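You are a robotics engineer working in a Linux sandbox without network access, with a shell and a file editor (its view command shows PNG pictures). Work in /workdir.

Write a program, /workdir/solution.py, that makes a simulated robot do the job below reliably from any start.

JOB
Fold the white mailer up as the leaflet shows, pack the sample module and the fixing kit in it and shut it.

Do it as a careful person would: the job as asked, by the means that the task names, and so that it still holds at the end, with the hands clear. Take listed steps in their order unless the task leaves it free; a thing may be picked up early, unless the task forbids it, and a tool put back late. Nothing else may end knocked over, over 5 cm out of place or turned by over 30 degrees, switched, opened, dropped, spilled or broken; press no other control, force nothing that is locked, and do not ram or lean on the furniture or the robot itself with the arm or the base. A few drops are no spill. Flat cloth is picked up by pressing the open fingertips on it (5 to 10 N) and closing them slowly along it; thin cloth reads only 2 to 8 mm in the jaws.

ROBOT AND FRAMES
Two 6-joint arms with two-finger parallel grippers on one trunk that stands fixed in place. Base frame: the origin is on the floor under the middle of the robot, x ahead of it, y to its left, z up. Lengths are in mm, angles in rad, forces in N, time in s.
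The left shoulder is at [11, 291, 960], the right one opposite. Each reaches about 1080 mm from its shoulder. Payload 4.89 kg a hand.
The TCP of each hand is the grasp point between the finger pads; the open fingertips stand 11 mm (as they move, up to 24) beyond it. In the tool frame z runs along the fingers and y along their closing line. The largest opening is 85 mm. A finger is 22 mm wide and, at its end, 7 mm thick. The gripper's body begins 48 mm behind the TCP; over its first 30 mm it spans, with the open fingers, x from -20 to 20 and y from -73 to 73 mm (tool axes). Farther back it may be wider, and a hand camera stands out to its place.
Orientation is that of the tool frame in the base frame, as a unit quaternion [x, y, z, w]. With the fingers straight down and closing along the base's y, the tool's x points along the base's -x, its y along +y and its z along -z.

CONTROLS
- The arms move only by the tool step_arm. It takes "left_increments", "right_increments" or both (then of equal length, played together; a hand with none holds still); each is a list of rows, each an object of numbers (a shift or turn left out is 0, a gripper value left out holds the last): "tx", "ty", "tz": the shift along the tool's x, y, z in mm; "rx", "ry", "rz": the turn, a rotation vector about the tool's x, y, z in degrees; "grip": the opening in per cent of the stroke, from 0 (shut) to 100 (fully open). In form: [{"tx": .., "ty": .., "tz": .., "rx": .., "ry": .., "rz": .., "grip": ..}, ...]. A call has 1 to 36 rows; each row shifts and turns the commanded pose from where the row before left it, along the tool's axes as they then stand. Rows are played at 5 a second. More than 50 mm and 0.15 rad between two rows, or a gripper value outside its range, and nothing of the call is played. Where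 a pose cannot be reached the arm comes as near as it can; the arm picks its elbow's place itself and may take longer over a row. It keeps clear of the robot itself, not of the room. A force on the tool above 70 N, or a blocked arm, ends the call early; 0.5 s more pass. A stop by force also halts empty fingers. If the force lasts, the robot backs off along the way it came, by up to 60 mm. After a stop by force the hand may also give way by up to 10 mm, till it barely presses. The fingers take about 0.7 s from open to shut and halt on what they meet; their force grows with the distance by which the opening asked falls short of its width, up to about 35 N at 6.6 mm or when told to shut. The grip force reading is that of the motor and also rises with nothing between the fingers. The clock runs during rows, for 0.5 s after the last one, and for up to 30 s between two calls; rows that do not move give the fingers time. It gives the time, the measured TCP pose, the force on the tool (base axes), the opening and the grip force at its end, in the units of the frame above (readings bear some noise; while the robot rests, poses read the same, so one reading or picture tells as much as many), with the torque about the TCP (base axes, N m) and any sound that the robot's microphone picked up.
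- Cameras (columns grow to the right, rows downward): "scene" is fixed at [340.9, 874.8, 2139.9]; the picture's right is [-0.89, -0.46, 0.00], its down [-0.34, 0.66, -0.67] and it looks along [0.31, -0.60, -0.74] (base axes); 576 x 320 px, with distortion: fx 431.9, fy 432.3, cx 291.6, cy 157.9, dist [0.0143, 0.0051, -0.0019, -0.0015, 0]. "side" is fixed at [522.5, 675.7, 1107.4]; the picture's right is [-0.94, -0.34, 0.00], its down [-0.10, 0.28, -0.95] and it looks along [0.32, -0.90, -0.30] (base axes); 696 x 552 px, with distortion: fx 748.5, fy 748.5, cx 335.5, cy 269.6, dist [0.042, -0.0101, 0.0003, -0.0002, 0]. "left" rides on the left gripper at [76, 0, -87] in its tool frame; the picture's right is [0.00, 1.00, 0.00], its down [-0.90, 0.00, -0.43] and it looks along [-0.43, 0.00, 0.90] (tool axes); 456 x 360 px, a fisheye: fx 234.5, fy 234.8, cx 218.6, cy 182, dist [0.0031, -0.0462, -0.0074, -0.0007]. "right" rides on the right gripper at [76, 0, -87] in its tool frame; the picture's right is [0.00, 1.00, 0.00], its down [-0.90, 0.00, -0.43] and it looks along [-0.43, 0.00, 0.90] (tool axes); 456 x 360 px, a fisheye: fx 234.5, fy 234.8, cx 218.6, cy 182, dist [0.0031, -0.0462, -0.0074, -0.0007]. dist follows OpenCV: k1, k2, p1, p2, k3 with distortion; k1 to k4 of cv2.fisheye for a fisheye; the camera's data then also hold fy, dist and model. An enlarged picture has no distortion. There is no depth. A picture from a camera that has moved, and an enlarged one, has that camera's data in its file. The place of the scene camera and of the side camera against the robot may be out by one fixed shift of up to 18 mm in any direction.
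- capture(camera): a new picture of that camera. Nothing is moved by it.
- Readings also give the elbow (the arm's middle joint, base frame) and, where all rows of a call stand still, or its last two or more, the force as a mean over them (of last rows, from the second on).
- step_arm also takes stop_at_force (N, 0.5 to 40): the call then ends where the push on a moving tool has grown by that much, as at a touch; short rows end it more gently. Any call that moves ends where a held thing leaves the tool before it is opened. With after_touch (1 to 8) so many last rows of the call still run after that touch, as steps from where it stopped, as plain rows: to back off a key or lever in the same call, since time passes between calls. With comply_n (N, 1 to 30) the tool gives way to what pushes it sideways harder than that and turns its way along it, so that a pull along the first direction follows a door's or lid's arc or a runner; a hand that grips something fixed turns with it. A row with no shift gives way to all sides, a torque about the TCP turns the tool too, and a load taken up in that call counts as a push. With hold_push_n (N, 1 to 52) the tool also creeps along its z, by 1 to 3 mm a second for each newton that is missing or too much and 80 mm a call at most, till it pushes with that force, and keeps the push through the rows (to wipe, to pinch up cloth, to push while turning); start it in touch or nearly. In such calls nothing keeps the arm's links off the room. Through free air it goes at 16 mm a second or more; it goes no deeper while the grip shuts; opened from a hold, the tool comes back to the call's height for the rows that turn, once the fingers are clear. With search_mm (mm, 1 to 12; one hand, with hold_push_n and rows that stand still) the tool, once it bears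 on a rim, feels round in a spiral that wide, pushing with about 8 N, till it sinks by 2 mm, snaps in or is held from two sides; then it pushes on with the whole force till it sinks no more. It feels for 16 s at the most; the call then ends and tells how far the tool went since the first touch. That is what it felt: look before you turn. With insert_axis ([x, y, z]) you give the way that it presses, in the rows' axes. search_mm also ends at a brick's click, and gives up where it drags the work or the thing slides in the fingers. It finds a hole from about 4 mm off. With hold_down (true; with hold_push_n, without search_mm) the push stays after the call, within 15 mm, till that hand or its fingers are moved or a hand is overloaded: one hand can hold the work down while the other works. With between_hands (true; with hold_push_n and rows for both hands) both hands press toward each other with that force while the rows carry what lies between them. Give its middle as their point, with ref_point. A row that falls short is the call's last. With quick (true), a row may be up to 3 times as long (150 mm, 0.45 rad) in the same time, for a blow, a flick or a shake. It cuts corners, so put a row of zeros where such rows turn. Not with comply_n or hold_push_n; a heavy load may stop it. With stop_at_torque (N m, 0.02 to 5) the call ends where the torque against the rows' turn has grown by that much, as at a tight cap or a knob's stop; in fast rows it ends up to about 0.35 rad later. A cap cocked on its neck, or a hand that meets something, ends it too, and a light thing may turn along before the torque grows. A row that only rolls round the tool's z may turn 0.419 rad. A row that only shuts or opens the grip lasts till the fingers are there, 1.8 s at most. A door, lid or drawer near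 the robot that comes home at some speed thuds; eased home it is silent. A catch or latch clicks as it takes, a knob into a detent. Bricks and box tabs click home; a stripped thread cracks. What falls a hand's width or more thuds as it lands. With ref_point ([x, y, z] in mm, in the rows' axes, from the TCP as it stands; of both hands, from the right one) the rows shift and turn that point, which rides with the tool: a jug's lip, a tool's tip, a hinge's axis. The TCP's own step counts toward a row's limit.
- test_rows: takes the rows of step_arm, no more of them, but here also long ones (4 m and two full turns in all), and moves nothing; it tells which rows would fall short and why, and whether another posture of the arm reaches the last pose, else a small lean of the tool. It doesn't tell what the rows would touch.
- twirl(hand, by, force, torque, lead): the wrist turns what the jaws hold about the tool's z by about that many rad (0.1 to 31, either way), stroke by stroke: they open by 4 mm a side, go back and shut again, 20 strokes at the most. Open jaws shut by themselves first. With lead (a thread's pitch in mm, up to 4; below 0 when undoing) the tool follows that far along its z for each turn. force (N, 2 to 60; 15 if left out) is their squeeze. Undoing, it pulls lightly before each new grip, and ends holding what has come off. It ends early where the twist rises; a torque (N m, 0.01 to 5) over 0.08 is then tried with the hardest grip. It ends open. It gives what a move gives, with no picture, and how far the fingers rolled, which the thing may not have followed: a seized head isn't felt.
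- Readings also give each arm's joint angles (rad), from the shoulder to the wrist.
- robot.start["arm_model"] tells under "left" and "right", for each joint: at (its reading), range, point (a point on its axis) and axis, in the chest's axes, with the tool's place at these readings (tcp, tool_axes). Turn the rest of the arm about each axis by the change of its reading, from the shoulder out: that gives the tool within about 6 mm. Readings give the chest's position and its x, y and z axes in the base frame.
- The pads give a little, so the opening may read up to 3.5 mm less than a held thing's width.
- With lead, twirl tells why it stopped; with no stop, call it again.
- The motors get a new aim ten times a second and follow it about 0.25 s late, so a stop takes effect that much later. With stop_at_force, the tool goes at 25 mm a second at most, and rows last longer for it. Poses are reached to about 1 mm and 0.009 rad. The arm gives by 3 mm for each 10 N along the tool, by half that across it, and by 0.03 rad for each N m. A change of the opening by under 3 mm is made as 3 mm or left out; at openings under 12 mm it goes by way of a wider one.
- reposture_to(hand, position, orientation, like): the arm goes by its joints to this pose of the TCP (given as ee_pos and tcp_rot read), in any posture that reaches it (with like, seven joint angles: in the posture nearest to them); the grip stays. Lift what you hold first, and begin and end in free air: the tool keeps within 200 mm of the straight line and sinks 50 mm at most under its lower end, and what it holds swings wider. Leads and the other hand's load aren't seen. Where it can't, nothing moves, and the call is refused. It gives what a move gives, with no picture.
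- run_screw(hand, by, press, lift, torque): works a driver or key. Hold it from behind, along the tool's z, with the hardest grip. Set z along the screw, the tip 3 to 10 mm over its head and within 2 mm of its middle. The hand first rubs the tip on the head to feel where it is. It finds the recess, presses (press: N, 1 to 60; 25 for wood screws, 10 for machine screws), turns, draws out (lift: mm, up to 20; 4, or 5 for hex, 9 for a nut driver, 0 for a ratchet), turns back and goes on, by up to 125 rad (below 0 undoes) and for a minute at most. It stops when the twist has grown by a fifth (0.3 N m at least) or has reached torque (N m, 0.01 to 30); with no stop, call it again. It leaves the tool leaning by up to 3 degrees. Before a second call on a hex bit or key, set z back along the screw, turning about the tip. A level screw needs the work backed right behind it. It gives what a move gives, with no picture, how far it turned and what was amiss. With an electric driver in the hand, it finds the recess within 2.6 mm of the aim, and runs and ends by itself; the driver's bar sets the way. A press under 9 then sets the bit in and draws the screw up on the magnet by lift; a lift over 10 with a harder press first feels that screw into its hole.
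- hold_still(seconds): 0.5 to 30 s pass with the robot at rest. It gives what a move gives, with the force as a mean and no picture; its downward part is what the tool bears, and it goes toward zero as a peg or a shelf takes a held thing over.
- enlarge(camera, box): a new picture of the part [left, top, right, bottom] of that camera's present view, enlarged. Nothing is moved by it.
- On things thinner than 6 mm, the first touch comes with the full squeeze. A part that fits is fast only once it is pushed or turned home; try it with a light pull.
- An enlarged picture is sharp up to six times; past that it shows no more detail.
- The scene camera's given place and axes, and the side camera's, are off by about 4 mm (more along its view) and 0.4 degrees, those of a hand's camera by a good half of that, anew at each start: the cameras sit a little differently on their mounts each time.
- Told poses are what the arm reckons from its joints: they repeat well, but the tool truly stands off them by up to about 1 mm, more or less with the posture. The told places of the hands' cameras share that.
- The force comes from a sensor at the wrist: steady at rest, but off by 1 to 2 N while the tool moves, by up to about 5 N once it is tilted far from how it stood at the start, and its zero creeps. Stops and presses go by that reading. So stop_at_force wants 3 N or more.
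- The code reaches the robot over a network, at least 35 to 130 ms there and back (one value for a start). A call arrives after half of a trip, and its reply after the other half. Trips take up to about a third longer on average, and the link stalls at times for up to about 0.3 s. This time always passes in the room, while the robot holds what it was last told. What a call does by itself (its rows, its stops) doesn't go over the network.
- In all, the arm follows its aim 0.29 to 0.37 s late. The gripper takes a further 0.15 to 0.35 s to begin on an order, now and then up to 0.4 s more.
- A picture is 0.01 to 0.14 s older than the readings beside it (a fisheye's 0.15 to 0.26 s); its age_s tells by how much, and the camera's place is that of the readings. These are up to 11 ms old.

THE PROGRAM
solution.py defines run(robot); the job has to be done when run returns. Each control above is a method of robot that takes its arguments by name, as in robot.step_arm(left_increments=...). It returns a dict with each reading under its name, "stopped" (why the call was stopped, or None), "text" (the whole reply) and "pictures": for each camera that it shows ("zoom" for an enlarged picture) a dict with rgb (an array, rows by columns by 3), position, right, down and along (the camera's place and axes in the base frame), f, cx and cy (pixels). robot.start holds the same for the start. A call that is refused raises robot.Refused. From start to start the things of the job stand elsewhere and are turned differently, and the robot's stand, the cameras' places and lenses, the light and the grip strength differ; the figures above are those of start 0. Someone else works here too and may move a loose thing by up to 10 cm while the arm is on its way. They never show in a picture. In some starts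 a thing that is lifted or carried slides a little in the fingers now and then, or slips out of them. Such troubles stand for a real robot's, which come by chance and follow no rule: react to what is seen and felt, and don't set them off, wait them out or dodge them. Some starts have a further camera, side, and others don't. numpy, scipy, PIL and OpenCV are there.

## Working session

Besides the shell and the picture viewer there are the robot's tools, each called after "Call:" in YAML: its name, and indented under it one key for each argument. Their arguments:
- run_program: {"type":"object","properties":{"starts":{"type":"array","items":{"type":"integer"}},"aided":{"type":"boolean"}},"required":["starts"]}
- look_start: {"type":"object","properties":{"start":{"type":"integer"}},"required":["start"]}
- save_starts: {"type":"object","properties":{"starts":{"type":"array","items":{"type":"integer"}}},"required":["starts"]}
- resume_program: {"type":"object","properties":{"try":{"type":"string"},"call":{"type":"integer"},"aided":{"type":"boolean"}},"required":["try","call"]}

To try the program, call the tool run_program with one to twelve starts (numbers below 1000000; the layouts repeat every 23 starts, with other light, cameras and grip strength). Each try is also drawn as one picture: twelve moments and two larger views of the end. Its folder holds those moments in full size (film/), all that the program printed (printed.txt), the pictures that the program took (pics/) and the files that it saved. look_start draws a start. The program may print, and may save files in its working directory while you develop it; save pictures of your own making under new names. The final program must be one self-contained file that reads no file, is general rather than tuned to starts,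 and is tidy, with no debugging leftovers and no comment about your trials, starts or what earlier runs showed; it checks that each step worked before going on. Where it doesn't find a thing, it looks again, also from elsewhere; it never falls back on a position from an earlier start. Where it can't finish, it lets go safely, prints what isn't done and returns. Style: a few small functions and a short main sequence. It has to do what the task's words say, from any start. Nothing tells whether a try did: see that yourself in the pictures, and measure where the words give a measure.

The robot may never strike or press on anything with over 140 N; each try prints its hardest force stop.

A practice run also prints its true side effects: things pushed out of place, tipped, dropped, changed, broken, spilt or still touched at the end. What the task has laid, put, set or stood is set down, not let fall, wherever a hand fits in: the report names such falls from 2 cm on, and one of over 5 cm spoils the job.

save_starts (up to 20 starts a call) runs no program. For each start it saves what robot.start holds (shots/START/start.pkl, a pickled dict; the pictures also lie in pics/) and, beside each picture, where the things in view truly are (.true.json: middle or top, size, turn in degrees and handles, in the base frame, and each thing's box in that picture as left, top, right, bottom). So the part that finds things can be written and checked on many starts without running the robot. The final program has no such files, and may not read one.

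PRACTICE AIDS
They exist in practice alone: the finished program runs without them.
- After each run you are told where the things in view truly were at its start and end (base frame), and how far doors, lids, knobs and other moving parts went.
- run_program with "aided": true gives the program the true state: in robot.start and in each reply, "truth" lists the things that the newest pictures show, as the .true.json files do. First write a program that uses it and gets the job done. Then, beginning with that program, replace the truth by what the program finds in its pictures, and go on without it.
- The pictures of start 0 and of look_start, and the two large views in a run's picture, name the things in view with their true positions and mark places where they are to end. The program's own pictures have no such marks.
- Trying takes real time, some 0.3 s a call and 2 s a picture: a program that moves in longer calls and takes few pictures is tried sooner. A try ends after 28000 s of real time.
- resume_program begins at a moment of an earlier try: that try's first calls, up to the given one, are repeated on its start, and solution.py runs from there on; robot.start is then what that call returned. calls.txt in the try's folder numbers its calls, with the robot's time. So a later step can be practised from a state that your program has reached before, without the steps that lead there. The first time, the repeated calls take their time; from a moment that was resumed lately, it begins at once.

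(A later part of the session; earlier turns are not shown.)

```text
truly, parts that move: white mailer right inner wall turns from 90 (shut) to 0 (open) degrees: 0 at the start, 0 to 106.9 on the way, 87.3 at the end; white mailer right front ear turns from 90 (shut) to 0 (open) degrees: -0 at the start, -19.9 to 171.1 on the way, 89.5 at the end; white mailer right wall top turns from 90 (shut) to 0 (open) degrees: 0 at the start, 0 to 99.5 on the way, 92.1 at the end; white mailer left front ear turns from 90 (shut) to 0 (open) degrees: -0 at the start, -19.9 to 166.1 on the way, 89.5 at the end; white mailer right outer wall turns from 90 (shut) to 0 (open) degrees: -0 at the start, -0 to 93.1 on the way, 89.6 at the end; white mailer left inner wall turns from 90 (shut) to 0 (open) degrees: 0 at the start, -0.1 to 109.3 on the way, 86.9 at the end; white mailer left wall top turns from 90 (shut) to 0 (open) degrees: 0 at the start, 0 to 99.4 on the way, 92.5 at the end; white mailer left outer wall turns from 90 (shut) to 0 (open) degrees: -0 at the start, -2.1 to 93 on the way, 89.6 at the end
Trouble with packing the fixing kit: stopped in row 6 (right hand): the held thing left the tool; the commanded pose is now the measured one
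Trouble with shutting the lid: stopped in row 3 (right hand): the held thing left the tool; the commanded pose is now the measured one
The mailer is folded, packed and shut.

start 232: the program ran to its end; ended at 654 s after 370 calls; force stops 0; side effects: none; picture: runs/060_start232/film.png
truly, at the start (base frame, mm): white mailer middle [756.0, -184.0, 741.0], turned -145.0 degrees; sample module middle [797.0, 120.0, 752.0], turned 9.0 degrees; white mailer inside top [758.0, -187.0, 743.0], turned -145.0 degrees; fixing kit middle [721.0, -522.0, 749.0], turned -136.0 degrees; white mailer front wall middle [706.0, -113.0, 741.0], turned to 0.0 degrees (shut 90.0, open 0.0); white mailer right inner wall middle [591.0, -300.0, 741.0], turned to -0.0 degrees (shut 90.0, open 0.0); white mailer right front ear middle [610.0, -182.0, 741.0], turned to -0.0 degrees (shut 90.0, open 0.0); white mailer right wall top middle [620.0, -280.0, 741.0], turned to -0.0 degrees (shut 90.0, open 0.0); white mailer left front ear middle [804.0, -46.0, 741.0], turned to -0.0 degrees (shut 90.0, open 0.0); white mailer right back ear middle [708.0, -322.0, 741.0], turned to 0.0 degrees (shut 90.0, open 0.0); white mailer right outer wall middle [649.0, -259.0, 741.0], turned to -0.0 degrees (shut 90.0, open 0.0); white mailer right lid wing middle [764.0, -388.0, 741.0], turned to 0.0 degrees (shut 90.0, open 0.0); white mailer left outer wall middle [863.0, -108.0, 741.0], turned to -0.0 degrees (shut 90.0, open 0.0)
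truly, at the end (base frame, mm): white mailer middle [711.0, -60.0, 741.0], turned -91.0 degrees; sample module middle [707.0, -60.0, 755.0], turned -92.0 degrees; white mailer inside top [715.0, -60.0, 743.0], turned -91.0 degrees; fixing kit middle [709.0, -58.0, 776.0], turned -92.0 degrees; white mailer right wall top middle [709.0, -155.0, 806.0], turned to 93.0 degrees (shut 90.0, open 0.0); white mailer left wall top middle [714.0, 35.0, 807.0], turned to 89.6 degrees (shut 90.0, open 0.0); white mailer right front ear middle [679.0, -154.0, 773.0], turned to 89.5 degrees (shut 90.0, open 0.0); white mailer left front ear middle [683.0, 36.0, 773.0], turned to 89.5 degrees (shut 90.0, open 0.0); white mailer right outer wall middle [709.0, -158.0, 774.0], turned to 89.6 degrees (shut 90.0, open 0.0); white mailer left outer wall middle [714.0, 39.0, 774.0], turned to 89.6 degrees (shut 90.0, open 0.0); white mailer right lid wing middle [710.0, -147.0, 781.0], turned to 89.1 degrees (shut 90.0, open 0.0); white mailer left lid wing middle [715.0, 28.0, 781.0], turned to 89.1 degrees (shut 90.0, open 0.0); white mailer right inner wall middle [709.0, -151.0, 774.0], turned to 86.4 degrees (shut 90.0, open 0.0); white mailer left inner wall middle [714.0, 32.0, 775.0], turned to 89.8 degrees (shut 90.0, open 0.0); white mailer right back ear middle [739.0, -156.0, 772.0], turned to 89.5 degrees (shut 90.0, open 0.0); white mailer left back ear middle [743.0, 35.0, 772.0], turned to 89.5 degrees (shut 90.0, open 0.0)
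truly, parts that move: white mailer front wall turns from 90 (shut) to 0 (open) degrees: 0 at the start, 0 to 144.9 on the way, 89.3 at the end; white mailer right inner wall turns from 90 (shut) to 0 (open) degrees: -0 at the start, -0 to 109.1 on the way, 86.4 at the end; white mailer right front ear turns from 90 (shut) to 0 (open) degrees: -0 at the start, -22.9 to 165.8 on the way, 89.5 at the end; white mailer right wall top turns from 90 (shut) to 0 (open) degrees: -0 at the start, -0 to 99.5 on the way, 93 at the end; white mailer left front ear turns from 90 (shut) to 0 (open) degrees: -0 at the start, -22.9 to 169.7 on the way, 89.5 at the end; white mailer right back ear turns from 90 (shut) to 0 (open) degrees: 0 at the start, -76.4 to 172 on the way, 89.5 at the end; white mailer right outer wall turns from 90 (shut) to 0 (open) degrees: -0 at the start, -2.1 to 92.1 on the way, 89.6 at the end; white mailer right lid wing turns from 90 (shut) to 0 (open) degrees: 0 at the start, -0.5 to 161.9 on the way, 89.1 at the end
The mailer is folded, packed and shut.

start 233: the program ran to its end; ended at 238 s after 154 calls; force stops 0; side effects: none; picture: runs/060_start233/film.png
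truly, at the start (base frame, mm): white mailer middle [811.0, -299.0, 741.0], turned -44.0 degrees; sample module middle [891.0, 26.0, 752.0], turned -71.0 degrees; white mailer inside top [814.0, -297.0, 743.0], turned -44.0 degrees; fixing kit middle [809.0, -572.0, 749.0], turned 79.0 degrees; white mailer left inner wall middle [665.0, -160.0, 741.0], turned to -0.0 degrees (shut 90.0, open 0.0); white mailer left front ear middle [667.0, -279.0, 741.0], turned to -0.0 degrees (shut 90.0, open 0.0); white mailer left wall top middle [690.0, -184.0, 741.0], turned to -0.0 degrees (shut 90.0, open 0.0); white mailer left back ear middle [784.0, -156.0, 741.0], turned to 0.0 degrees (shut 90.0, open 0.0); white mailer left lid wing middle [849.0, -99.0, 741.0], turned to 0.0 degrees (shut 90.0, open 0.0); white mailer left outer wall middle [716.0, -209.0, 741.0], turned to -0.0 degrees (shut 90.0, open 0.0); white mailer front wall middle [752.0, -362.0, 741.0], turned to 0.0 degrees (shut 90.0, open 0.0)
truly, at the end (base frame, mm): white mailer middle [736.0, -147.0, 742.0], turned 27.0 degrees; sample module middle [841.0, 281.0, 752.0], turned 0.0 degrees; white mailer inside top [734.0, -143.0, 743.0], turned 27.0 degrees; fixing kit middle [842.0, -623.0, 749.0], turned 0.0 degrees; white mailer left lid wing middle [619.0, -162.0, 858.0], turned to 0.0 degrees (shut 90.0, open 0.0); white mailer tuck flap middle [724.0, -122.0, 938.0], turned to 0.8 degrees (shut 90.0, open 0.0); white mailer left front ear middle [669.0, -277.0, 742.0], turned to 0.4 degrees (shut 90.0, open 0.0); white mailer left inner wall middle [556.0, -239.0, 741.0], turned to -0.0 degrees (shut 90.0, open 0.0); white mailer left wall top middle [588.0, -223.0, 741.0], turned to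 -0.0 degrees (shut 90.0, open 0.0); white mailer left outer wall middle [620.0, -207.0, 741.0], turned to -0.0 degrees (shut 90.0, open 0.0); white mailer lid middle [718.0, -111.0, 858.0], turned to 3.2 degrees (shut 90.0, open 0.0); white mailer left back ear middle [605.0, -142.0, 774.0], turned to -34.7 degrees (shut 90.0, open 0.0); white mailer front wall middle [776.0, -224.0, 742.0], turned to 1.0 degrees (shut 90.0, open 0.0); white mailer back wall middle [713.0, -102.0, 774.0], turned to 95.4 degrees (shut 90.0, open 0.0)
truly, parts that move: white mailer left inner wall turns from 90 (shut) to 0 (open) degrees: -0 at the start, -0 to -0 on the way, -0 at the end; white mailer left front ear turns from 90 (shut) to 0 (open) degrees: -0 at the start, -0 to 0.4 on the way, 0.4 at the end; white mailer left wall top turns from 90 (shut) to 0 (open) degrees: -0 at the start, -0 to -0 on the way, -0 at the end; white mailer left back ear turns from 90 (shut) to 0 (open) degrees: 0 at the start, -70.3 to 0 on the way, -34.7 at the end; white mailer left lid wing turns from 90 (shut) to 0 (open) degrees: 0 at the start, 0 to 0 on the way, 0 at the end; white mailer left outer wall turns from 90 (shut) to 0 (open) degrees: -0 at the start, -0.1 to 0.3 on the way, -0 at the end; white mailer front wall turns from 90 (shut) to 0 (open) degrees: 0 at the start, 0 to 1.3 on the way, 1 at the end; white mailer back wall turns from 90 (shut) to 0 (open) degrees: -0 at the start, -0 to 160.1 on the way, 95.4 at the end
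Trouble with putting the fixing kit aside: stopped in row 11 (right hand): the held thing left the tool; the commanded pose is now the measured one
Trouble with raising the front wall: the left hand did not get to where it was sent
Trouble with raising the front wall: the left hand did not get to where it was sent
Trouble with raising the front wall: the left hand did not get to where it was sent
Not done: raising the front wall, setting the box square, leaning the lid back, folding the right ears in, folding the left ears in, raising the left wall, raising the right wall, standing the back wall upright, locking the right wall, locking the left wall, packing the sample module, packing the fixing kit, folding the right wing, folding the left wing, folding the tuck flap, shutting the lid

start 234: the program ran to its end; ended at 721 s after 391 calls; force stops 0; side effects: none; picture: runs/060_start234/film.png
truly, at the start (base frame, mm): white mailer middle [751.0, -179.0, 741.0], turned -104.0 degrees; sample module middle [943.0, 43.0, 752.0], turned 130.0 degrees; white mailer inside top [755.0, -180.0, 743.0], turned -104.0 degrees; fixing kit middle [866.0, -547.0, 749.0], turned -166.0 degrees; white mailer right inner wall middle [701.0, -375.0, 741.0], turned to 0.0 degrees (shut 90.0, open 0.0); white mailer left front ear middle [697.0, -43.0, 741.0], turned to -0.0 degrees (shut 90.0, open 0.0); white mailer right wall top middle [710.0, -341.0, 741.0], turned to 0.0 degrees (shut 90.0, open 0.0); white mailer right front ear middle [639.0, -273.0, 741.0], turned to -0.0 degrees (shut 90.0, open 0.0); white mailer right outer wall middle [719.0, -306.0, 741.0], turned to -0.0 degrees (shut 90.0, open 0.0); white mailer front wall middle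 [667.0, -158.0, 741.0], turned to 0.0 degrees (shut 90.0, open 0.0); white mailer left wall top middle [792.0, -17.0, 741.0], turned to 0.0 degrees (shut 90.0, open 0.0); white mailer left inner wall middle [800.0, 17.0, 741.0], turned to 0.0 degrees (shut 90.0, open 0.0); white mailer left outer wall middle [783.0, -52.0, 741.0], turned to -0.0 degrees (shut 90.0, open 0.0); white mailer right back ear middle [804.0, -315.0, 741.0], turned to 0.0 degrees (shut 90.0, open 0.0)
truly, at the end (base frame, mm): white mailer middle [717.0, -58.0, 741.0], turned -89.0 degrees; sample module middle [715.0, -64.0, 755.0], turned 91.0 degrees; white mailer inside top [721.0, -58.0, 743.0], turned -89.0 degrees; fixing kit middle [715.0, -60.0, 776.0], turned -89.0 degrees; white mailer left wall top middle [716.0, 37.0, 807.0], turned to 88.9 degrees (shut 90.0, open 0.0); white mailer right wall top middle [718.0, -154.0, 806.0], turned to 92.8 degrees (shut 90.0, open 0.0); white mailer left front ear middle [686.0, 36.0, 773.0], turned to 89.5 degrees (shut 90.0, open 0.0); white mailer right front ear middle [688.0, -154.0, 773.0], turned to 89.5 degrees (shut 90.0, open 0.0); white mailer left outer wall middle [716.0, 40.0, 774.0], turned to 89.6 degrees (shut 90.0, open 0.0); white mailer right outer wall middle [718.0, -157.0, 774.0], turned to 89.6 degrees (shut 90.0, open 0.0); white mailer left lid wing middle [718.0, 29.0, 781.0], turned to 89.1 degrees (shut 90.0, open 0.0); white mailer right lid wing middle [719.0, -146.0, 780.0], turned to 89.1 degrees (shut 90.0, open 0.0); white mailer left inner wall middle [716.0, 33.0, 775.0], turned to 90.5 degrees (shut 90.0, open 0.0); white mailer right inner wall middle [718.0, -150.0, 774.0], turned to 86.6 degrees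 (shut 90.0, open 0.0); white mailer left back ear middle [746.0, 37.0, 772.0], turned to 89.5 degrees (shut 90.0, open 0.0); white mailer right back ear middle [748.0, -153.0, 772.0], turned to 89.5 degrees (shut 90.0, open 0.0)
truly, parts that move: white mailer right inner wall turns from 90 (shut) to 0 (open) degrees: 0 at the start, -0.1 to 109 on the way, 86.6 at the end; white mailer left front ear turns from 90 (shut) to 0 (open) degrees: -0 at the start, -16.5 to 172 on the way, 89.5 at the end; white mailer right wall top turns from 90 (shut) to 0 (open) degrees: 0 at the start, 0 to 99.3 on the way, 92.8 at the end; white mailer right front ear turns from 90 (shut) to 0 (open) degrees: -0 at the start, -16.5 to 161.9 on the way, 89.5 at the end; white mailer right outer wall turns from 90 (shut) to 0 (open) degrees: -0 at the start, -2.2 to 92.6 on the way, 89.6 at the end; white mailer front wall turns from 90 (shut) to 0 (open) degrees: 0 at the start, 0 to 142.5 on the way, 89.3 at the end; white mailer left wall top turns from 90 (shut) to 0 (open) degrees: 0 at the start, 0 to 99.4 on the way, 88.9 at the end; white mailer left inner wall turns from 90 (shut) to 0 (open) degrees: 0 at the start, 0 to 109.7 on the way, 90.5 at the end
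The mailer is folded, packed and shut.

start 235: the program ran to its end; ended at 736 s after 388 calls; force stops 0; side effects: none; picture: runs/060_start235/film.png
truly, at the start (base frame, mm): white mailer middle [748.0, -117.0, 741.0], turned -119.0 degrees; sample module middle [736.0, 232.0, 752.0], turned 58.0 degrees; white mailer inside top [751.0, -119.0, 743.0], turned -119.0 degrees; fixing kit middle [780.0, -526.0, 749.0], turned 64.0 degrees; white mailer right inner wall middle [650.0, -294.0, 741.0], turned to 0.0 degrees (shut 90.0, open 0.0); white mailer right wall top middle [667.0, -263.0, 741.0], turned to 0.0 degrees (shut 90.0, open 0.0); white mailer left front ear middle [730.0, 28.0, 741.0], turned to -0.0 degrees (shut 90.0, open 0.0); white mailer right outer wall middle [685.0, -231.0, 741.0], turned to -0.0 degrees (shut 90.0, open 0.0); white mailer right back ear middle [765.0, -262.0, 741.0], turned to 0.0 degrees (shut 90.0, open 0.0); white mailer front wall middle [672.0, -75.0, 741.0], turned to 0.0 degrees (shut 90.0, open 0.0); white mailer right front ear middle [616.0, -180.0, 741.0], turned to -0.0 degrees (shut 90.0, open 0.0); white mailer right lid wing middle [845.0, -297.0, 741.0], turned to 0.0 degrees (shut 90.0, open 0.0); white mailer left outer wall middle [811.0, -2.0, 741.0], turned to -0.0 degrees (shut 90.0, open 0.0); white mailer left wall top middle [828.0, 30.0, 741.0], turned to 0.0 degrees (shut 90.0, open 0.0); white mailer left inner wall middle [845.0, 60.0, 741.0], turned to 0.0 degrees (shut 90.0, open 0.0)
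truly, at the end (base frame, mm): white mailer middle [716.0, -58.0, 741.0], turned -91.0 degrees; sample module middle [711.0, -62.0, 755.0], turned 89.0 degrees; white mailer inside top [720.0, -58.0, 743.0], turned -91.0 degrees; fixing kit middle [714.0, -57.0, 776.0], turned 89.0 degrees; white mailer left wall top middle [718.0, 38.0, 806.0], turned to 92.9 degrees (shut 90.0, open 0.0); white mailer right wall top middle [714.0, -153.0, 806.0], turned to 92.8 degrees (shut 90.0, open 0.0); white mailer left front ear middle [687.0, 38.0, 773.0], turned to 89.5 degrees (shut 90.0, open 0.0); white mailer right front ear middle [683.0, -152.0, 773.0], turned to 89.5 degrees (shut 90.0, open 0.0); white mailer left outer wall middle [718.0, 41.0, 774.0], turned to 89.6 degrees (shut 90.0, open 0.0); white mailer right outer wall middle [714.0, -156.0, 774.0], turned to 89.6 degrees (shut 90.0, open 0.0); white mailer left lid wing middle [719.0, 30.0, 780.0], turned to 89.1 degrees (shut 90.0, open 0.0); white mailer right lid wing middle [715.0, -145.0, 780.0], turned to 89.1 degrees (shut 90.0, open 0.0); white mailer left inner wall middle [717.0, 34.0, 774.0], turned to 86.5 degrees (shut 90.0, open 0.0); white mailer right inner wall middle [714.0, -149.0, 774.0], turned to 86.6 degrees (shut 90.0, open 0.0); white mailer right back ear middle [743.0, -153.0, 772.0], turned to 89.5 degrees (shut 90.0, open 0.0); white mailer left back ear middle [747.0, 37.0, 772.0], turned to 89.5 degrees (shut 90.0, open 0.0)
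truly, parts that move: white mailer right inner wall turns from 90 (shut) to 0 (open) degrees: 0 at the start, 0 to 109.5 on the way, 86.6 at the end; white mailer right wall top turns from 90 (shut) to 0 (open) degrees: 0 at the start, 0 to 99.5 on the way, 92.8 at the end; white mailer left front ear turns from 90 (shut) to 0 (open) degrees: -0 at the start, -18.8 to 172 on the way, 89.5 at the end; white mailer right outer wall turns from 90 (shut) to 0 (open) degrees: -0 at the start, -0.7 to 92.1 on the way, 89.6 at the end; white mailer right back ear turns from 90 (shut) to 0 (open) degrees: 0 at the start, -76.2 to 172 on the way, 89.5 at the end; white mailer front wall turns from 90 (shut) to 0 (open) degrees: 0 at the start, 0 to 143.4 on the way, 89.2 at the end; white mailer right front ear turns from 90 (shut) to 0 (open) degrees: -0 at the start, -18.8 to 166 on the way, 89.5 at the end; white mailer right lid wing turns from 90 (shut) to 0 (open) degrees: 0 at the start, -0.8 to 161.1 on the way, 89.1 at the end
The mailer is folded, packed and shut.
```

```bash
cd /workdir && ls && wc -l src/*.py
```

```text
exp
fake.py
ids.py
lib.py
log.txt
mk.sh
model.py
pics
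runs
seg.sh
shots
solution.py
src
src_038
src_043
src_046
src_047
src_054
src_057
src_060
src_ok037
start0
tmp
  228 src/a_base.py
  219 src/b_see.py
  114 src/d_push.py
   74 src/dev.py
  321 src/e_fold.py
  126 src/f_pack.py
   92 src/g_lid.py
   61 src/h_main.py
 1235 total
```

```bash
cd /workdir && cat src/a_base.py
```

```text
"""Folds the white mailer, packs the sample module and the fixing kit in it and shuts it.

The box's own frame has its origin under the middle of its floor, u to its right, v toward its lid and z up.
Lengths are in mm and angles in degrees.
"""
import re
from collections import namedtuple
from itertools import product

import cv2
import numpy as np
from scipy.ndimage import map_coordinates
from scipy.optimize import least_squares
from scipy.spatial.transform import Rotation

HANDS = ("left", "right")
OTHER = {"left": "right", "right": "left"}
SIDE = {"left": 1, "right": -1}
SHOULDERS = {"left": 60 + 420j, "right": 60 - 420j}  # first joints of the arms, as x + y * 1j
REACH = 885  # from there, with the fingers straight down
TABLE = 740  # height of the packing table
WORK_Y = -60  # where along the table the box is folded
UP = np.array([0.0, 0.0, 1.0])

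# A pose of a hand: the point between its fingertips, its tool axes and its opening.
Pose = namedtuple("Pose", "tip axes width")


class Trouble(Exception):
    """A step did not work."""


def require(condition, complaint):
    if not condition:
        raise Trouble(complaint)


# ---------------------------------------------------------------- geometry

def unit(vector):
    return np.asarray(vector, float) / np.linalg.norm(vector)


def cos(degrees):
    return np.cos(np.radians(degrees))


def sin(degrees):
    return np.sin(np.radians(degrees))


def wrap(degrees):
    return (degrees + 180) % 360 - 180


def finger_length(width):
    """How far the fingertips stand beyond the TCP at this opening."""
    return np.sqrt(57.5**2 - (width / 2 - 5.7) ** 2) - 33


def shifted(pose, by):
    return pose._replace(tip=pose.tip + by)


def drawn_back(pose, distance):
    return shifted(pose, -distance * pose.axes[:, 2])


def at_height(pose, height):
    return shifted(pose, (TABLE + height - pose.tip[2]) * UP)


class Frame:
    """A place, turned about the vertical by yaw and then about its own second axis by roll."""

    def __init__(self, origin, yaw, roll=0):
        self.origin, self.yaw = np.array(origin, float), wrap(yaw)
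        self.axes = Rotation.from_euler("ZY", (yaw, roll), degrees=True).as_matrix()

    def points(self, local):
        return self.origin + np.array(local) @ self.axes.T

    def point(self, *local):
        return self.points(local)

    def pose(self, tip, wrist, camera, width=0):
        """The fingertips at tip, the wrist and the camera in the given directions from them."""
        z = -unit(self.axes @ wrist)
        y = unit(np.cross(z, self.axes @ camera))
        return Pose(self.point(*tip), np.column_stack([np.cross(y, z), y, z]), width)

    def near(self, other, distance, turn):
        return np.linalg.norm(self.origin - other.origin) < distance and abs(wrap(self.yaw - other.yaw)) < turn


def upright(x, y, height, yaw=0, width=0):
    """The fingers straight down, so high above the table; the camera looks along yaw."""
    return Frame((x, y, TABLE), yaw).pose((0, 0, height), UP, (-1, 0, 0), width)


def lean_for(hand, point):
    """By what slope (x + y * 1j) a hand that points down has to lean toward its shoulder to reach the point."""
    inward = SHOULDERS[hand] - point
    return max(abs(inward) - REACH, 0) / 220 * inward / abs(inward)


def between(start, end, step, turn):
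    """Poses on the straight way to end, at most step mm and turn degrees apart."""
    spin = Rotation.from_matrix(start.axes.T @ end.axes).as_rotvec()
    count = int(max(np.linalg.norm(end.tip - start.tip) / step, np.degrees(np.linalg.norm(spin)) / turn)) + 1
    return [Pose(start.tip + part * (end.tip - start.tip), start.axes @ Rotation.from_rotvec(part * spin).as_matrix(),
                 start.width + part * (end.width - start.width)) for part in np.arange(1, count + 1) / count]


# ---------------------------------------------------------------- moving

def row_for(last, pose):
    """The row of step_arm that leads from the last pose to this one."""
    shift = drawn_back(pose, finger_length(pose.width)).tip - drawn_back(last, finger_length(last.width)).tip
    spin = Rotation.from_matrix(last.axes.T @ pose.axes).as_rotvec(degrees=True)
    row = dict(zip(("tx", "ty", "tz", "rx", "ry", "rz"), map(float, [*last.axes.T @ shift, *spin])))
    if pose.width != last.width:
        row["grip"] = float(np.clip(pose.width / 0.85, 0, 100))
    return row


class Bot:
    """Moves the hands through poses. Keeps the newest readings and what is known of the table and the box."""

    def __init__(self, robot):
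        self.robot, self.reading = robot, robot.start
        self.aim = {hand: self.pose(hand) for hand in HANDS}
        self.camera_errors = np.zeros((2, 7))
        self.edge = 600  # x of the table's front edge; a rough figure till it has been seen
        self.ends = None  # y of the table's two ends
        self.box = self.outline = self.holder = None  # the box's place, its present shape and the hand that has it
        self.clicked = False

    def call(self, control, **arguments):
        try:
            reply = getattr(self.robot, control)(**arguments)
        except self.robot.Refused as refusal:
            raise Trouble(str(refusal)) from refusal
        if "left_ee_pos" in reply:
            self.reading = reply
        self.clicked |= "click" in reply["text"]
        return reply

    def wait(self, seconds):
        self.call("hold_still", seconds=seconds)

    def width(self, hand):
        return self.reading[hand + "_grip_width"]

    def force(self, hand):
        return np.array(self.reading[hand + "_ft_force"])

    def has_card(self, hand):
        return self.aim[hand].width == 0 and 1 < self.width(hand) < 5

    def pose(self, hand, width=None):
        """The measured pose, as it would be at the given opening."""
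        width = min(85, self.width(hand)) if width is None else width
        axes = Rotation.from_quat(self.reading[hand + "_tcp_rot"]).as_matrix()
        return Pose(self.reading[hand + "_ee_pos"] + finger_length(width) * axes[:, 2], axes, width)

    def play(self, paths, **options):
        """Plays one pose a row. Tells whether a touch that was asked for ended the call."""
        paths = {hand: path + path[-1:] * (max(map(len, paths.values())) - len(path)) for hand, path in paths.items()}
        while any(paths.values()):
            rows = {hand + "_increments": list(map(row_for, [self.aim[hand], *path], path[:36]))
                    for hand, path in paths.items()}
            stopped = self.call("step_arm", **rows, **options)["stopped"]
            for hand, path in paths.items():
                self.follow(hand, path[:36][-1], stopped or "hold_push_n" in options)
            if not stopped:
                paths = {hand: path[36:] for hand, path in paths.items()}
            elif "as was asked" in stopped:
                return True
            elif "left the tool" in stopped and any("grip" in row for part in rows.values() for row in part):
                done = int(re.search(r"row (\d+)", stopped)[1])  # card that yields to closing fingers is not lost
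                paths = {hand: self.path(hand, path[done:] or path[-1:]) for hand, path in paths.items()}
            else:
                raise Trouble(stopped)
        return False

    def follow(self, hand, aim, interrupted):
        """Notes the hand's new aim. It is the measured pose after a stop, or where the free hand is off its aim."""
        now = self.pose(hand, aim.width)
        off = np.linalg.norm(now.tip - aim.tip) + 40 * np.linalg.norm(now.axes - aim.axes)
        adrift = off > 3.5 and np.linalg.norm(self.force(hand)) < (5 if off < 10 else 9)
        self.aim[hand] = now if interrupted or adrift else aim
        require(interrupted or off <= 20, f"the {hand} hand did not get to where it was sent")

    def path(self, hand, poses, step=38, turn=8):
        path = [self.aim[hand]]
        for pose in poses:
            path += between(path[-1], pose, step, turn)
        return path[1:]

    def move(self, hand, *poses, step=38, turn=8, **options):
        return self.play({hand: self.path(hand, poses, step, turn)}, **options)

    def move_both(self, poses):
        self.play({hand: self.path(hand, [pose]) for hand, pose in zip(HANDS, poses)})


# Where the hands look from: x from the table's edge, y outward from the work, height and inward turn.
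LOOKOUTS = [(-70, 330, 290, 0), (110, 300, 260, 70), (-30, 200, 260, -20)]


def lookout(bot, hand, number=0, width=0):
    x, y, height, turn = LOOKOUTS[number]
    return upright(bot.edge + x, WORK_Y + y * SIDE[hand], height, -turn * SIDE[hand], width)


def go_rest(bot, hand, *by_way_of):
    bot.move(hand, *by_way_of, lookout(bot, hand))


def withdraw(bot, hand):
    """Lets go of any card and takes the hand out of the work, the way that its fingers point."""
    pose = bot.aim[hand]
    if pose.tip[2] < TABLE + 250:
        pose = shifted(pose, 5 * UP)._replace(width=min(pose.width + 25, 85) if bot.width(hand) > 1 else 0)
        bot.move(hand, pose)
        bot.move(hand, drawn_back(pose, 100), at_height(drawn_back(pose, 100), 270))
    go_rest(bot, hand)
```

```bash
cd /workdir && cat src/b_see.py src/d_push.py
```

```text
# ---------------------------------------------------------------- seeing

def colour_mask(rgb, colour):
    """Where the green mat shows, or a thing of the given colour together with the print on it."""
    red, green, blue = cv2.split(cv2.GaussianBlur(np.float32(rgb), (0, 0), 0.6))
    mask = np.uint8({"green": (red < 0.72 * green) & (blue < 1.15 * green) & (green - red > 15),
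                     "orange": (red > 1.2 * green) & (blue < 0.75 * green) & (red - blue > 25),
                     "blue": (blue > 1.35 * green) & (blue > 1.8 * red) & (blue - green > 15)}[colour])
    if colour != "green":
        joined = cv2.morphologyEx(mask, cv2.MORPH_CLOSE, np.ones((5, 5)))
        for contour in cv2.findContours(joined, cv2.RETR_EXTERNAL, cv2.CHAIN_APPROX_SIMPLE)[0]:
            cv2.fillConvexPoly(mask, cv2.convexHull(contour), 1)
    return mask


class View:
    """Where a hand's fisheye camera sees one colour.

    The error holds the camera's shift and turn on its mount, and by how many pixels its rims bleed.
    """

    def __init__(self, picture, colour, error, edge):
        self.camera, self.error, self.edge, self.eye = picture, error, edge, picture["position"]
        self.axes = np.column_stack([picture[axis] for axis in ("right", "down", "along")])
        mask = colour_mask(picture["rgb"], colour)
        inside, outside = (cv2.distanceTransform(part, cv2.DIST_L2, 5) for part in (mask, 1 - mask))
        self.from_rim = np.clip(inside - outside + 0.5 - mask, -99, 99)
        brightness = cv2.blur(picture["rgb"].max(2), (3, 3))
        dark = (brightness < 0.3 * np.percentile(brightness, 90)) & (mask == 0)
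        self.dark = cv2.dilate(np.uint8(dark), np.ones((5, 5)))

    def project(self, points):
        """The rows and columns of these points of the room, and how many mm a pixel spans there."""
        local = (points - self.eye) @ self.axes
        x, y, z = np.moveaxis(local + self.error[:3] + np.cross(self.error[3:6] / 600, local), -1, 0)
        radius = np.hypot(x, y) + 1e-9
        angle = np.arctan2(radius, z)
        scale = angle * np.polyval([*self.camera["dist"][::-1], 1], np.minimum(angle, 1.3) ** 2) / radius
        rows = self.camera["cy"] - 0.5 + self.camera["fy"] * scale * y
        columns = self.camera["cx"] - 0.5 + self.camera["f"] * scale * x
        return (rows, columns), np.hypot(radius, z) / self.camera["f"]

    def depth(self, points):
        """By how many mm the points appear inside the colour's rim (below 0: outside it)."""
        pixels, span = self.project(points)
        return (map_coordinates(self.from_rim, pixels, order=1, cval=-99) + self.error[6]) * span

    def is_blind(self, points):
        """Whether the points lie outside the picture or behind one of the black grippers."""
        return map_coordinates(self.dark, self.project(points)[0], order=0, cval=1) > 0

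    def on_table(self, points):
        """The places of the table's plane that lie behind the points."""
        return self.eye + (points - self.eye) * (self.eye[2] - TABLE) / (self.eye[2] - points[..., 2:])


def look(bot, hands=HANDS, colour="green"):
    bot.wait(0.5)
    pictures = {hand: bot.call("capture", camera=hand)["pictures"][hand] for hand in hands}
    return [View(pictures[hand], colour, bot.camera_errors[HANDS.index(hand)], bot.edge) for hand in hands]


def shows(views, points):
    """For each point, whether any view has its colour there. Where the mat shows, nothing is in the way."""
    return np.any([view.depth(points) > 0 for view in views], 0)


def dotted(corners, spacing=8):
    """Points along the line through the corners."""
    return np.vstack([np.linspace(start, end, int(np.linalg.norm(end - start) / spacing) + 1, endpoint=False)
                      for start, end in zip(corners, corners[1:])])


def flat_shape(line, *walls):
    """Card that lies on the table, given by the right half of its outline. Walls (v from, v to, height) hide some."""
    half = dotted(np.array([(u, v, 1.4) for u, v in line]))
    points = np.vstack([half, half * (-1, 1, 1)])

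    def outline(view, place):
        u, v, z = np.linspace(points, (view.eye - place.origin) @ place.axes, 80).T
        hidden = [(abs(u) < 148) & (near < v) & (v < far) & (z < top) for near, far, top in walls]
        return points[~np.any(hidden + [z < 0], (0, 2))]
    return outline


def block_shape(length, width, height, foot=0):
    """A block, whose outline depends on where it is seen from. Its foot is rounded and does not show."""
    corners = np.array([(u * length / 2, v * width / 2, z) for u in (-1, 1) for v in (-1, 1) for z in (foot, height)])

    def outline(view, place):
        order = cv2.convexHull(np.float32(view.on_table(place.points(corners))[:, :2]), returnPoints=False)[:, 0]
        return dotted(corners[[*order, order[0]]], 4)
    return outline


FRONT_LINE = [(12, -118.5), (95, -118.5), (119, -114), (143.5, -100), (143.5, -56)]
SIDE_LINE = [(146, -55), (163, -55), (170, -51), (232.3, -48.3), (233.5, 0), (232.3, 48.3),
             (170, 51), (163, 55), (146, 55)]
LID_LINE = [(143.5, 56), (143.5, 100), (119, 114), (96, 119), (116, 133), (142.7, 166), (142.7, 197.5),
            (87, 217), (82.5, 224), (82.5, 262), (76, 276), (62, 282.5), (0, 282.5)]
FLAT = flat_shape(FRONT_LINE + SIDE_LINE + LID_LINE)
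BACK_UP = flat_shape(FRONT_LINE + SIDE_LINE, (10, 75, 230))
ENDS_UP = flat_shape(SIDE_LINE, (25, 85, 230), (-72, -50, 66))


def tray_shape(view, place):
    points = block_shape(199, 111, 68, 3.5)(view, place)
    return points[(points[:, 1] < 45) | (points[:, 2] < 55)]  # the lid rises from the rest


def sighted(view, shape, place):
    """The points of the shape's outline that should show in the view against the mat."""
    points = shape(view, place)
    there = place.points(points)
    return points[(view.on_table(there)[:, 0] > view.edge + 10) & ~view.is_blind(there)]


def misfits(views, outlines, height, places):
    """How far the outlines' points appear off the colour's rim, for any number of places (x, y, yaw)."""
    x, y, yaw = np.moveaxis(np.asarray(places), -1, 0)[..., None]
    results = []
    for view, points in zip(views, outlines):
        u, v, z = points.T
        there = np.broadcast_arrays(x + u * cos(yaw) - v * sin(yaw), y + u * sin(yaw) + v * cos(yaw), height + z)
        results.append(view.depth(np.stack(there, -1)))
    return np.concatenate(results, -1)


def search(views, shape, place, reach, turn):
    """The place within reach and turn of this one where the shape's outline best follows the colour's rim."""
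    for step, twist in ((15, 8), (6, 3), (2.5, 1)):
        outlines = [points[::len(points) // 60 + 1] for points in (sighted(view, shape, place) for view in views)]
        shifts, turns = np.arange(-reach, reach + 1, step), np.arange(-turn, turn + 0.1, twist)
        places = (*place.origin[:2], place.yaw) + np.stack(np.meshgrid(shifts, shifts, turns), -1).reshape(-1, 3)
        costs = [np.minimum(abs(misfits(views, outlines, place.origin[2], part)), 1.5 * step).sum(-1)
                 for part in np.array_split(places, len(places) // 4000 + 1)]
        x, y, yaw = places[np.argmin(np.concatenate(costs))]
        place, reach, turn = Frame((x, y, place.origin[2]), yaw), 2 * step, 2 * twist
    return place


def refine(views, shape, place, tolerance=2.5, errors=np.zeros((0, 7))):
    """The best place near this one, and the share of the outline that fits. Given camera errors are corrected too."""
    outlines = [sighted(view, shape, place) for view in views]

    def residuals(values):
        errors[:] = values[3:].reshape(-1, 7)
        misses = misfits(views, outlines, place.origin[2], values[:3])
        return np.r_[misses / np.hypot(1, misses / tolerance), 2 * values[3:]]
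    values = least_squares(residuals, np.r_[place.origin[:2], place.yaw, errors.ravel()]).x
    fitting = abs(residuals(values)[:sum(map(len, outlines))]) < 0.8 * tolerance
    return Frame((*values[:2], place.origin[2]), values[2]), fitting.sum() / max(len(fitting), 30)


def locate(views, shape, guesses, reach, turn, tolerance=2.5):
    """The best fit round any of the guesses, and its share. A very good fit ends the search."""
    fits = []
    for guess in guesses:
        fits.append(refine(views, shape, search(views, shape, guess, reach, turn), tolerance))
        if fits[-1][1] > 0.85:
            break
    return max(fits, key=lambda fit: fit[1])


def table_map(views, xs, ys, height=0):
    """A picture from above, with a row for each x and a column for each y, of where the views' colour shows."""
    return np.uint8(shows(views, np.stack(np.meshgrid(xs, ys, TABLE + height, indexing="ij"), -1)[:, :, 0]))


def survey(bot):
    """Finds the table's edge and ends and the flat blank, and from the blank how the cameras sit on the hands."""
    views = []
    for number in range(len(LOOKOUTS))[::-1]:
        bot.move_both([lookout(bot, hand, number) for hand in HANDS])
        views += look(bot)
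    xs, ys = np.arange(400, 1100, 2), np.arange(-1000, 700, 10)
    mat = table_map(views, xs, ys)
    columns = mat.sum(0) > 60
    require(columns.any(), "the table is not in view")
    bot.edge, bot.ends = np.median(xs[mat[:, columns].argmax(0)]), ys[columns][[0, -1]]
    bot.camera_errors[:] = 0
    guesses = [Frame((bot.edge + 200, WORK_Y - 140, TABLE), yaw) for yaw in range(0, 360, 24)]
    bot.box, share = locate(views, FLAT, guesses, 270, 8, tolerance=8)
    for tolerance in (8, 4, 2.5):
        bot.box, share = refine(views, FLAT, bot.box, tolerance, bot.camera_errors)
    require(share > 0.65, "the flat blank was not found")
    bot.outline = FLAT


def find_box(bot):
    """Looks for the box from one lookout after the other. Gives the views in which it was found."""
    shifts = (0, 60, -60, 120, -120)
    for number in range(len(LOOKOUTS)):
        if number:
            bot.move_both([lookout(bot, hand, number) for hand in HANDS])
        views = look(bot)
        if number:
            bot.move_both([lookout(bot, hand) for hand in HANDS])
        turns = (0, 70, -70) if number else (0,)
        guesses = [Frame(bot.box.origin + (x, y, 0), bot.box.yaw + turn)
                   for turn, x, y in product(turns, shifts, shifts)]
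        place, share = locate(views, bot.outline, guesses, 30, 40)
        if share > 0.65:
            bot.box = place
            return views
    raise Trouble("the box was not found")


def confirm_box(bot, hand):
    """Checks with the resting hand's camera that the box is where it is taken to be."""
    place, share = refine(look(bot, [hand]), bot.outline, bot.box)
    require(share > 0.55 and place.near(bot.box, 12, 4), "the box has moved")


def is_clear(views, box, points):
    """Whether the mat shows through most of these points of the box's frame."""
    return shows(views, box.points(points)).mean() > 0.6


# ---------------------------------------------------------------- sliding the flat blank

# Points of the blank as u + v * 1j: its centre of weight, its outermost corners, and its inner corners (nooks)
# with the way that each one opens.
WEIGHT, WEIGHT_SPREAD = 55j, 145
EXTREMES = np.array([235 + 50j, 235 - 50j, 143 - 110j, 143 + 197j, 75 + 282j])
EXTREMES = np.r_[EXTREMES, -EXTREMES.conj()]
NOOKS = [(155 + 66j, 45), (155 - 66j, -45), (128 + 122j, 5), (95 + 229j, 35)]
NOOKS += [(-place.conjugate(), 180 - way) for place, way in NOOKS]
CLEARED = {"left": WORK_Y + 290, "right": WORK_Y - 520}  # the stretch of the table that is cleared for the blank


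def spun(degrees):
    return np.exp(1j * np.radians(degrees))


def can_draw(hand, track):
    """How far along the track the hand gets. Fingertips that are slid away from their shoulder dig into the mat."""
    distance = abs(track - SHOULDERS[hand])
    return np.logical_and.accumulate((distance[..., 1:] < REACH + 70) & (np.diff(distance) < 5), -1)


def pushes(place, heading, edge):
    """Where pushing in each nook would take blanks at these places and headings, the finger's way, and the cost of it.

    The axes of the results are: blank, nook, direction of the push, length of the push.
    """
    nook, opening = (np.array(column)[:, None, None] for column in zip(*NOOKS))
    slant, length = np.linspace(-48, 48, 7)[:, None], np.arange(0, 330, 15)
    force, arm = -spun(opening + slant), nook - WEIGHT
    rate = (arm.conj() * force).imag / WEIGHT_SPREAD**2 + 1e-9
    turn = np.exp(1j * rate * length / abs(force + 1j * rate * arm))
    place, heading = np.reshape([place, heading], (2, -1, 1, 1, 1))
    weight = place + heading * (WEIGHT + force * (turn - 1) / (1j * rate))
    heading = heading * turn
    place = weight - heading * WEIGHT
    finger = place + heading * nook
    corners = place + heading * EXTREMES.reshape(-1, 1, 1, 1, 1)
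    toward_leaflet = np.minimum(corners.real - edge - 365, WORK_Y - 150 - corners.imag).max(0)
    trespasses = (edge + 50 - weight.real, toward_leaflet,
                  CLEARED["right"] - corners.imag.min(0), corners.imag.max(0) - CLEARED["left"])
    safe = np.all([depth <= np.maximum(depth[..., :1] + 2, 0) for depth in trespasses], 0) & (finger.real > edge + 25)
    track = np.concatenate([(finger + 16 * heading * spun(opening))[..., :1], finger], -1)
    allowed = np.logical_and.accumulate(safe & np.any([can_draw(hand, track) for hand in HANDS], 0), -1)
    return place, heading, track, np.where(allowed & (length > 20), 1 + length / 500 + (slant / 100) ** 2, np.inf)


def lid_misfit(place, heading, edge, spare):
    """By how many mm the blank misses lying with a corner of its lid over the table's edge, with some to spare."""
    corner = (place + heading * (-np.sign(heading.real) * 41 + 255j)).real
    weight = (place + heading * WEIGHT).real
    slant = np.degrees(np.arctan2(heading.imag, abs(heading.real)))
    aside = abs(place.imag - WORK_Y)
    misses = (corner - edge + 12, edge + 15 - weight, 3 * (abs(slant - 25) - 20), (aside - 185) / 4.5)
    return sum(np.maximum(miss + spare, 0) for miss in misses)


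def plan_push(box, edge):
    """The first of a few pushes that bring the blank to the edge: the hand, its fingertips' way and the blank's."""
    places, headings, tracks, cost = pushes(complex(*box.origin[:2]), spun(box.yaw), edge)
    require(np.isfinite(cost).any(), "the blank is out of reach")
    place, heading, first, plans = places, headings, np.arange(cost.size).reshape(cost.shape), []
    for _ in range(4):
        place, heading, first, cost = (np.broadcast_to(part, cost.shape)[np.isfinite(cost)]
                                       for part in (place, heading, first, cost))
        if not len(cost) or plans and cost.min() > min(plans)[0]:
            break
        misfit = lid_misfit(place, heading, edge, 25)
        total = cost + misfit / 40 + 3 * (lid_misfit(place, heading, edge, 6) > 0)
        plans.append((total.min(), first[total.argmin()]))
        order = np.argsort(cost + misfit / 300)
        cells = np.round([place.real / 30, place.imag / 40, np.angle(heading, deg=True) / 10]).T @ (1e6, 1e3, 1)
        kept = order[np.sort(np.unique(cells[order], return_index=True)[1])[:200]]
        place, heading, _, further = pushes(place[kept], heading[kept], edge)
        first, cost = first[kept].reshape(-1, 1, 1, 1), cost[kept].reshape(-1, 1, 1, 1) + further
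    _, nook, slant, length = np.unravel_index(min(plans)[1], places.shape)
    track = tracks[0, nook, slant, :length + 2]
    hand = min(HANDS, key=lambda hand: (not can_draw(hand, track).all(), abs(track - SHOULDERS[hand]).max()))
    return hand, track, [Frame((place.real, place.imag, TABLE), np.angle(heading, deg=True))
                         for place, heading in zip(places[0, nook, slant], headings[0, nook, slant])]


def push_along(bot, hand, track, places):
    """Draws the shut fingertips along the mat. They bear on it lightly, else they would climb onto the card."""
    lean = lean_for(hand, track[abs(track - SHOULDERS[hand]).argmax()])
    leaning = Frame((0, 0, TABLE), 0).pose((0, 0, 11 * abs(lean)), (lean.real, lean.imag, 1), (-1, 0, 0))
    start, *poses = (shifted(leaning, (point.real, point.imag, 0)) for point in track)
    bot.move(hand, shifted(start, 120 * UP), shifted(start, 30 * UP))
    confirm_box(bot, OTHER[hand])
    bot.move(hand, shifted(start, 8 * UP))
    unloaded = bot.force(hand)[2]
    require(bot.move(hand, shifted(start, -8 * UP), step=2, stop_at_force=4), "the fingertips did not meet the mat")
    mat = bot.aim[hand].tip[2]
    height = mat - 2 - TABLE
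    bot.move(hand, at_height(bot.aim[hand], height))
    for first in range(0, len(poses), 4):
        way, bot.box = [at_height(pose, height) for pose in poses[first:first + 4]], places[first]
        if bot.move(hand, *way, step=8, stop_at_force=20) or bot.pose(hand).tip[2] > mat + 2:
            break
        height += np.clip((bot.force(hand)[2] - unloaded - 6) / 3, -1, 1)
    bot.move(hand, shifted(bot.aim[hand], 10 * UP), step=5)
    go_rest(bot, hand, shifted(bot.aim[hand], 140 * UP))


def slide_to_edge(bot):
    """Pushes the blank by its inner corners till a corner of its lid lies over the table's edge."""
    for _ in range(10):
        find_box(bot)
        if lid_misfit(complex(*bot.box.origin[:2]), spun(bot.box.yaw), bot.edge, 0) == 0:
            return
        push_along(bot, *plan_push(bot.box, bot.edge))
    raise Trouble("the blank could not be slid to the table's edge")
```

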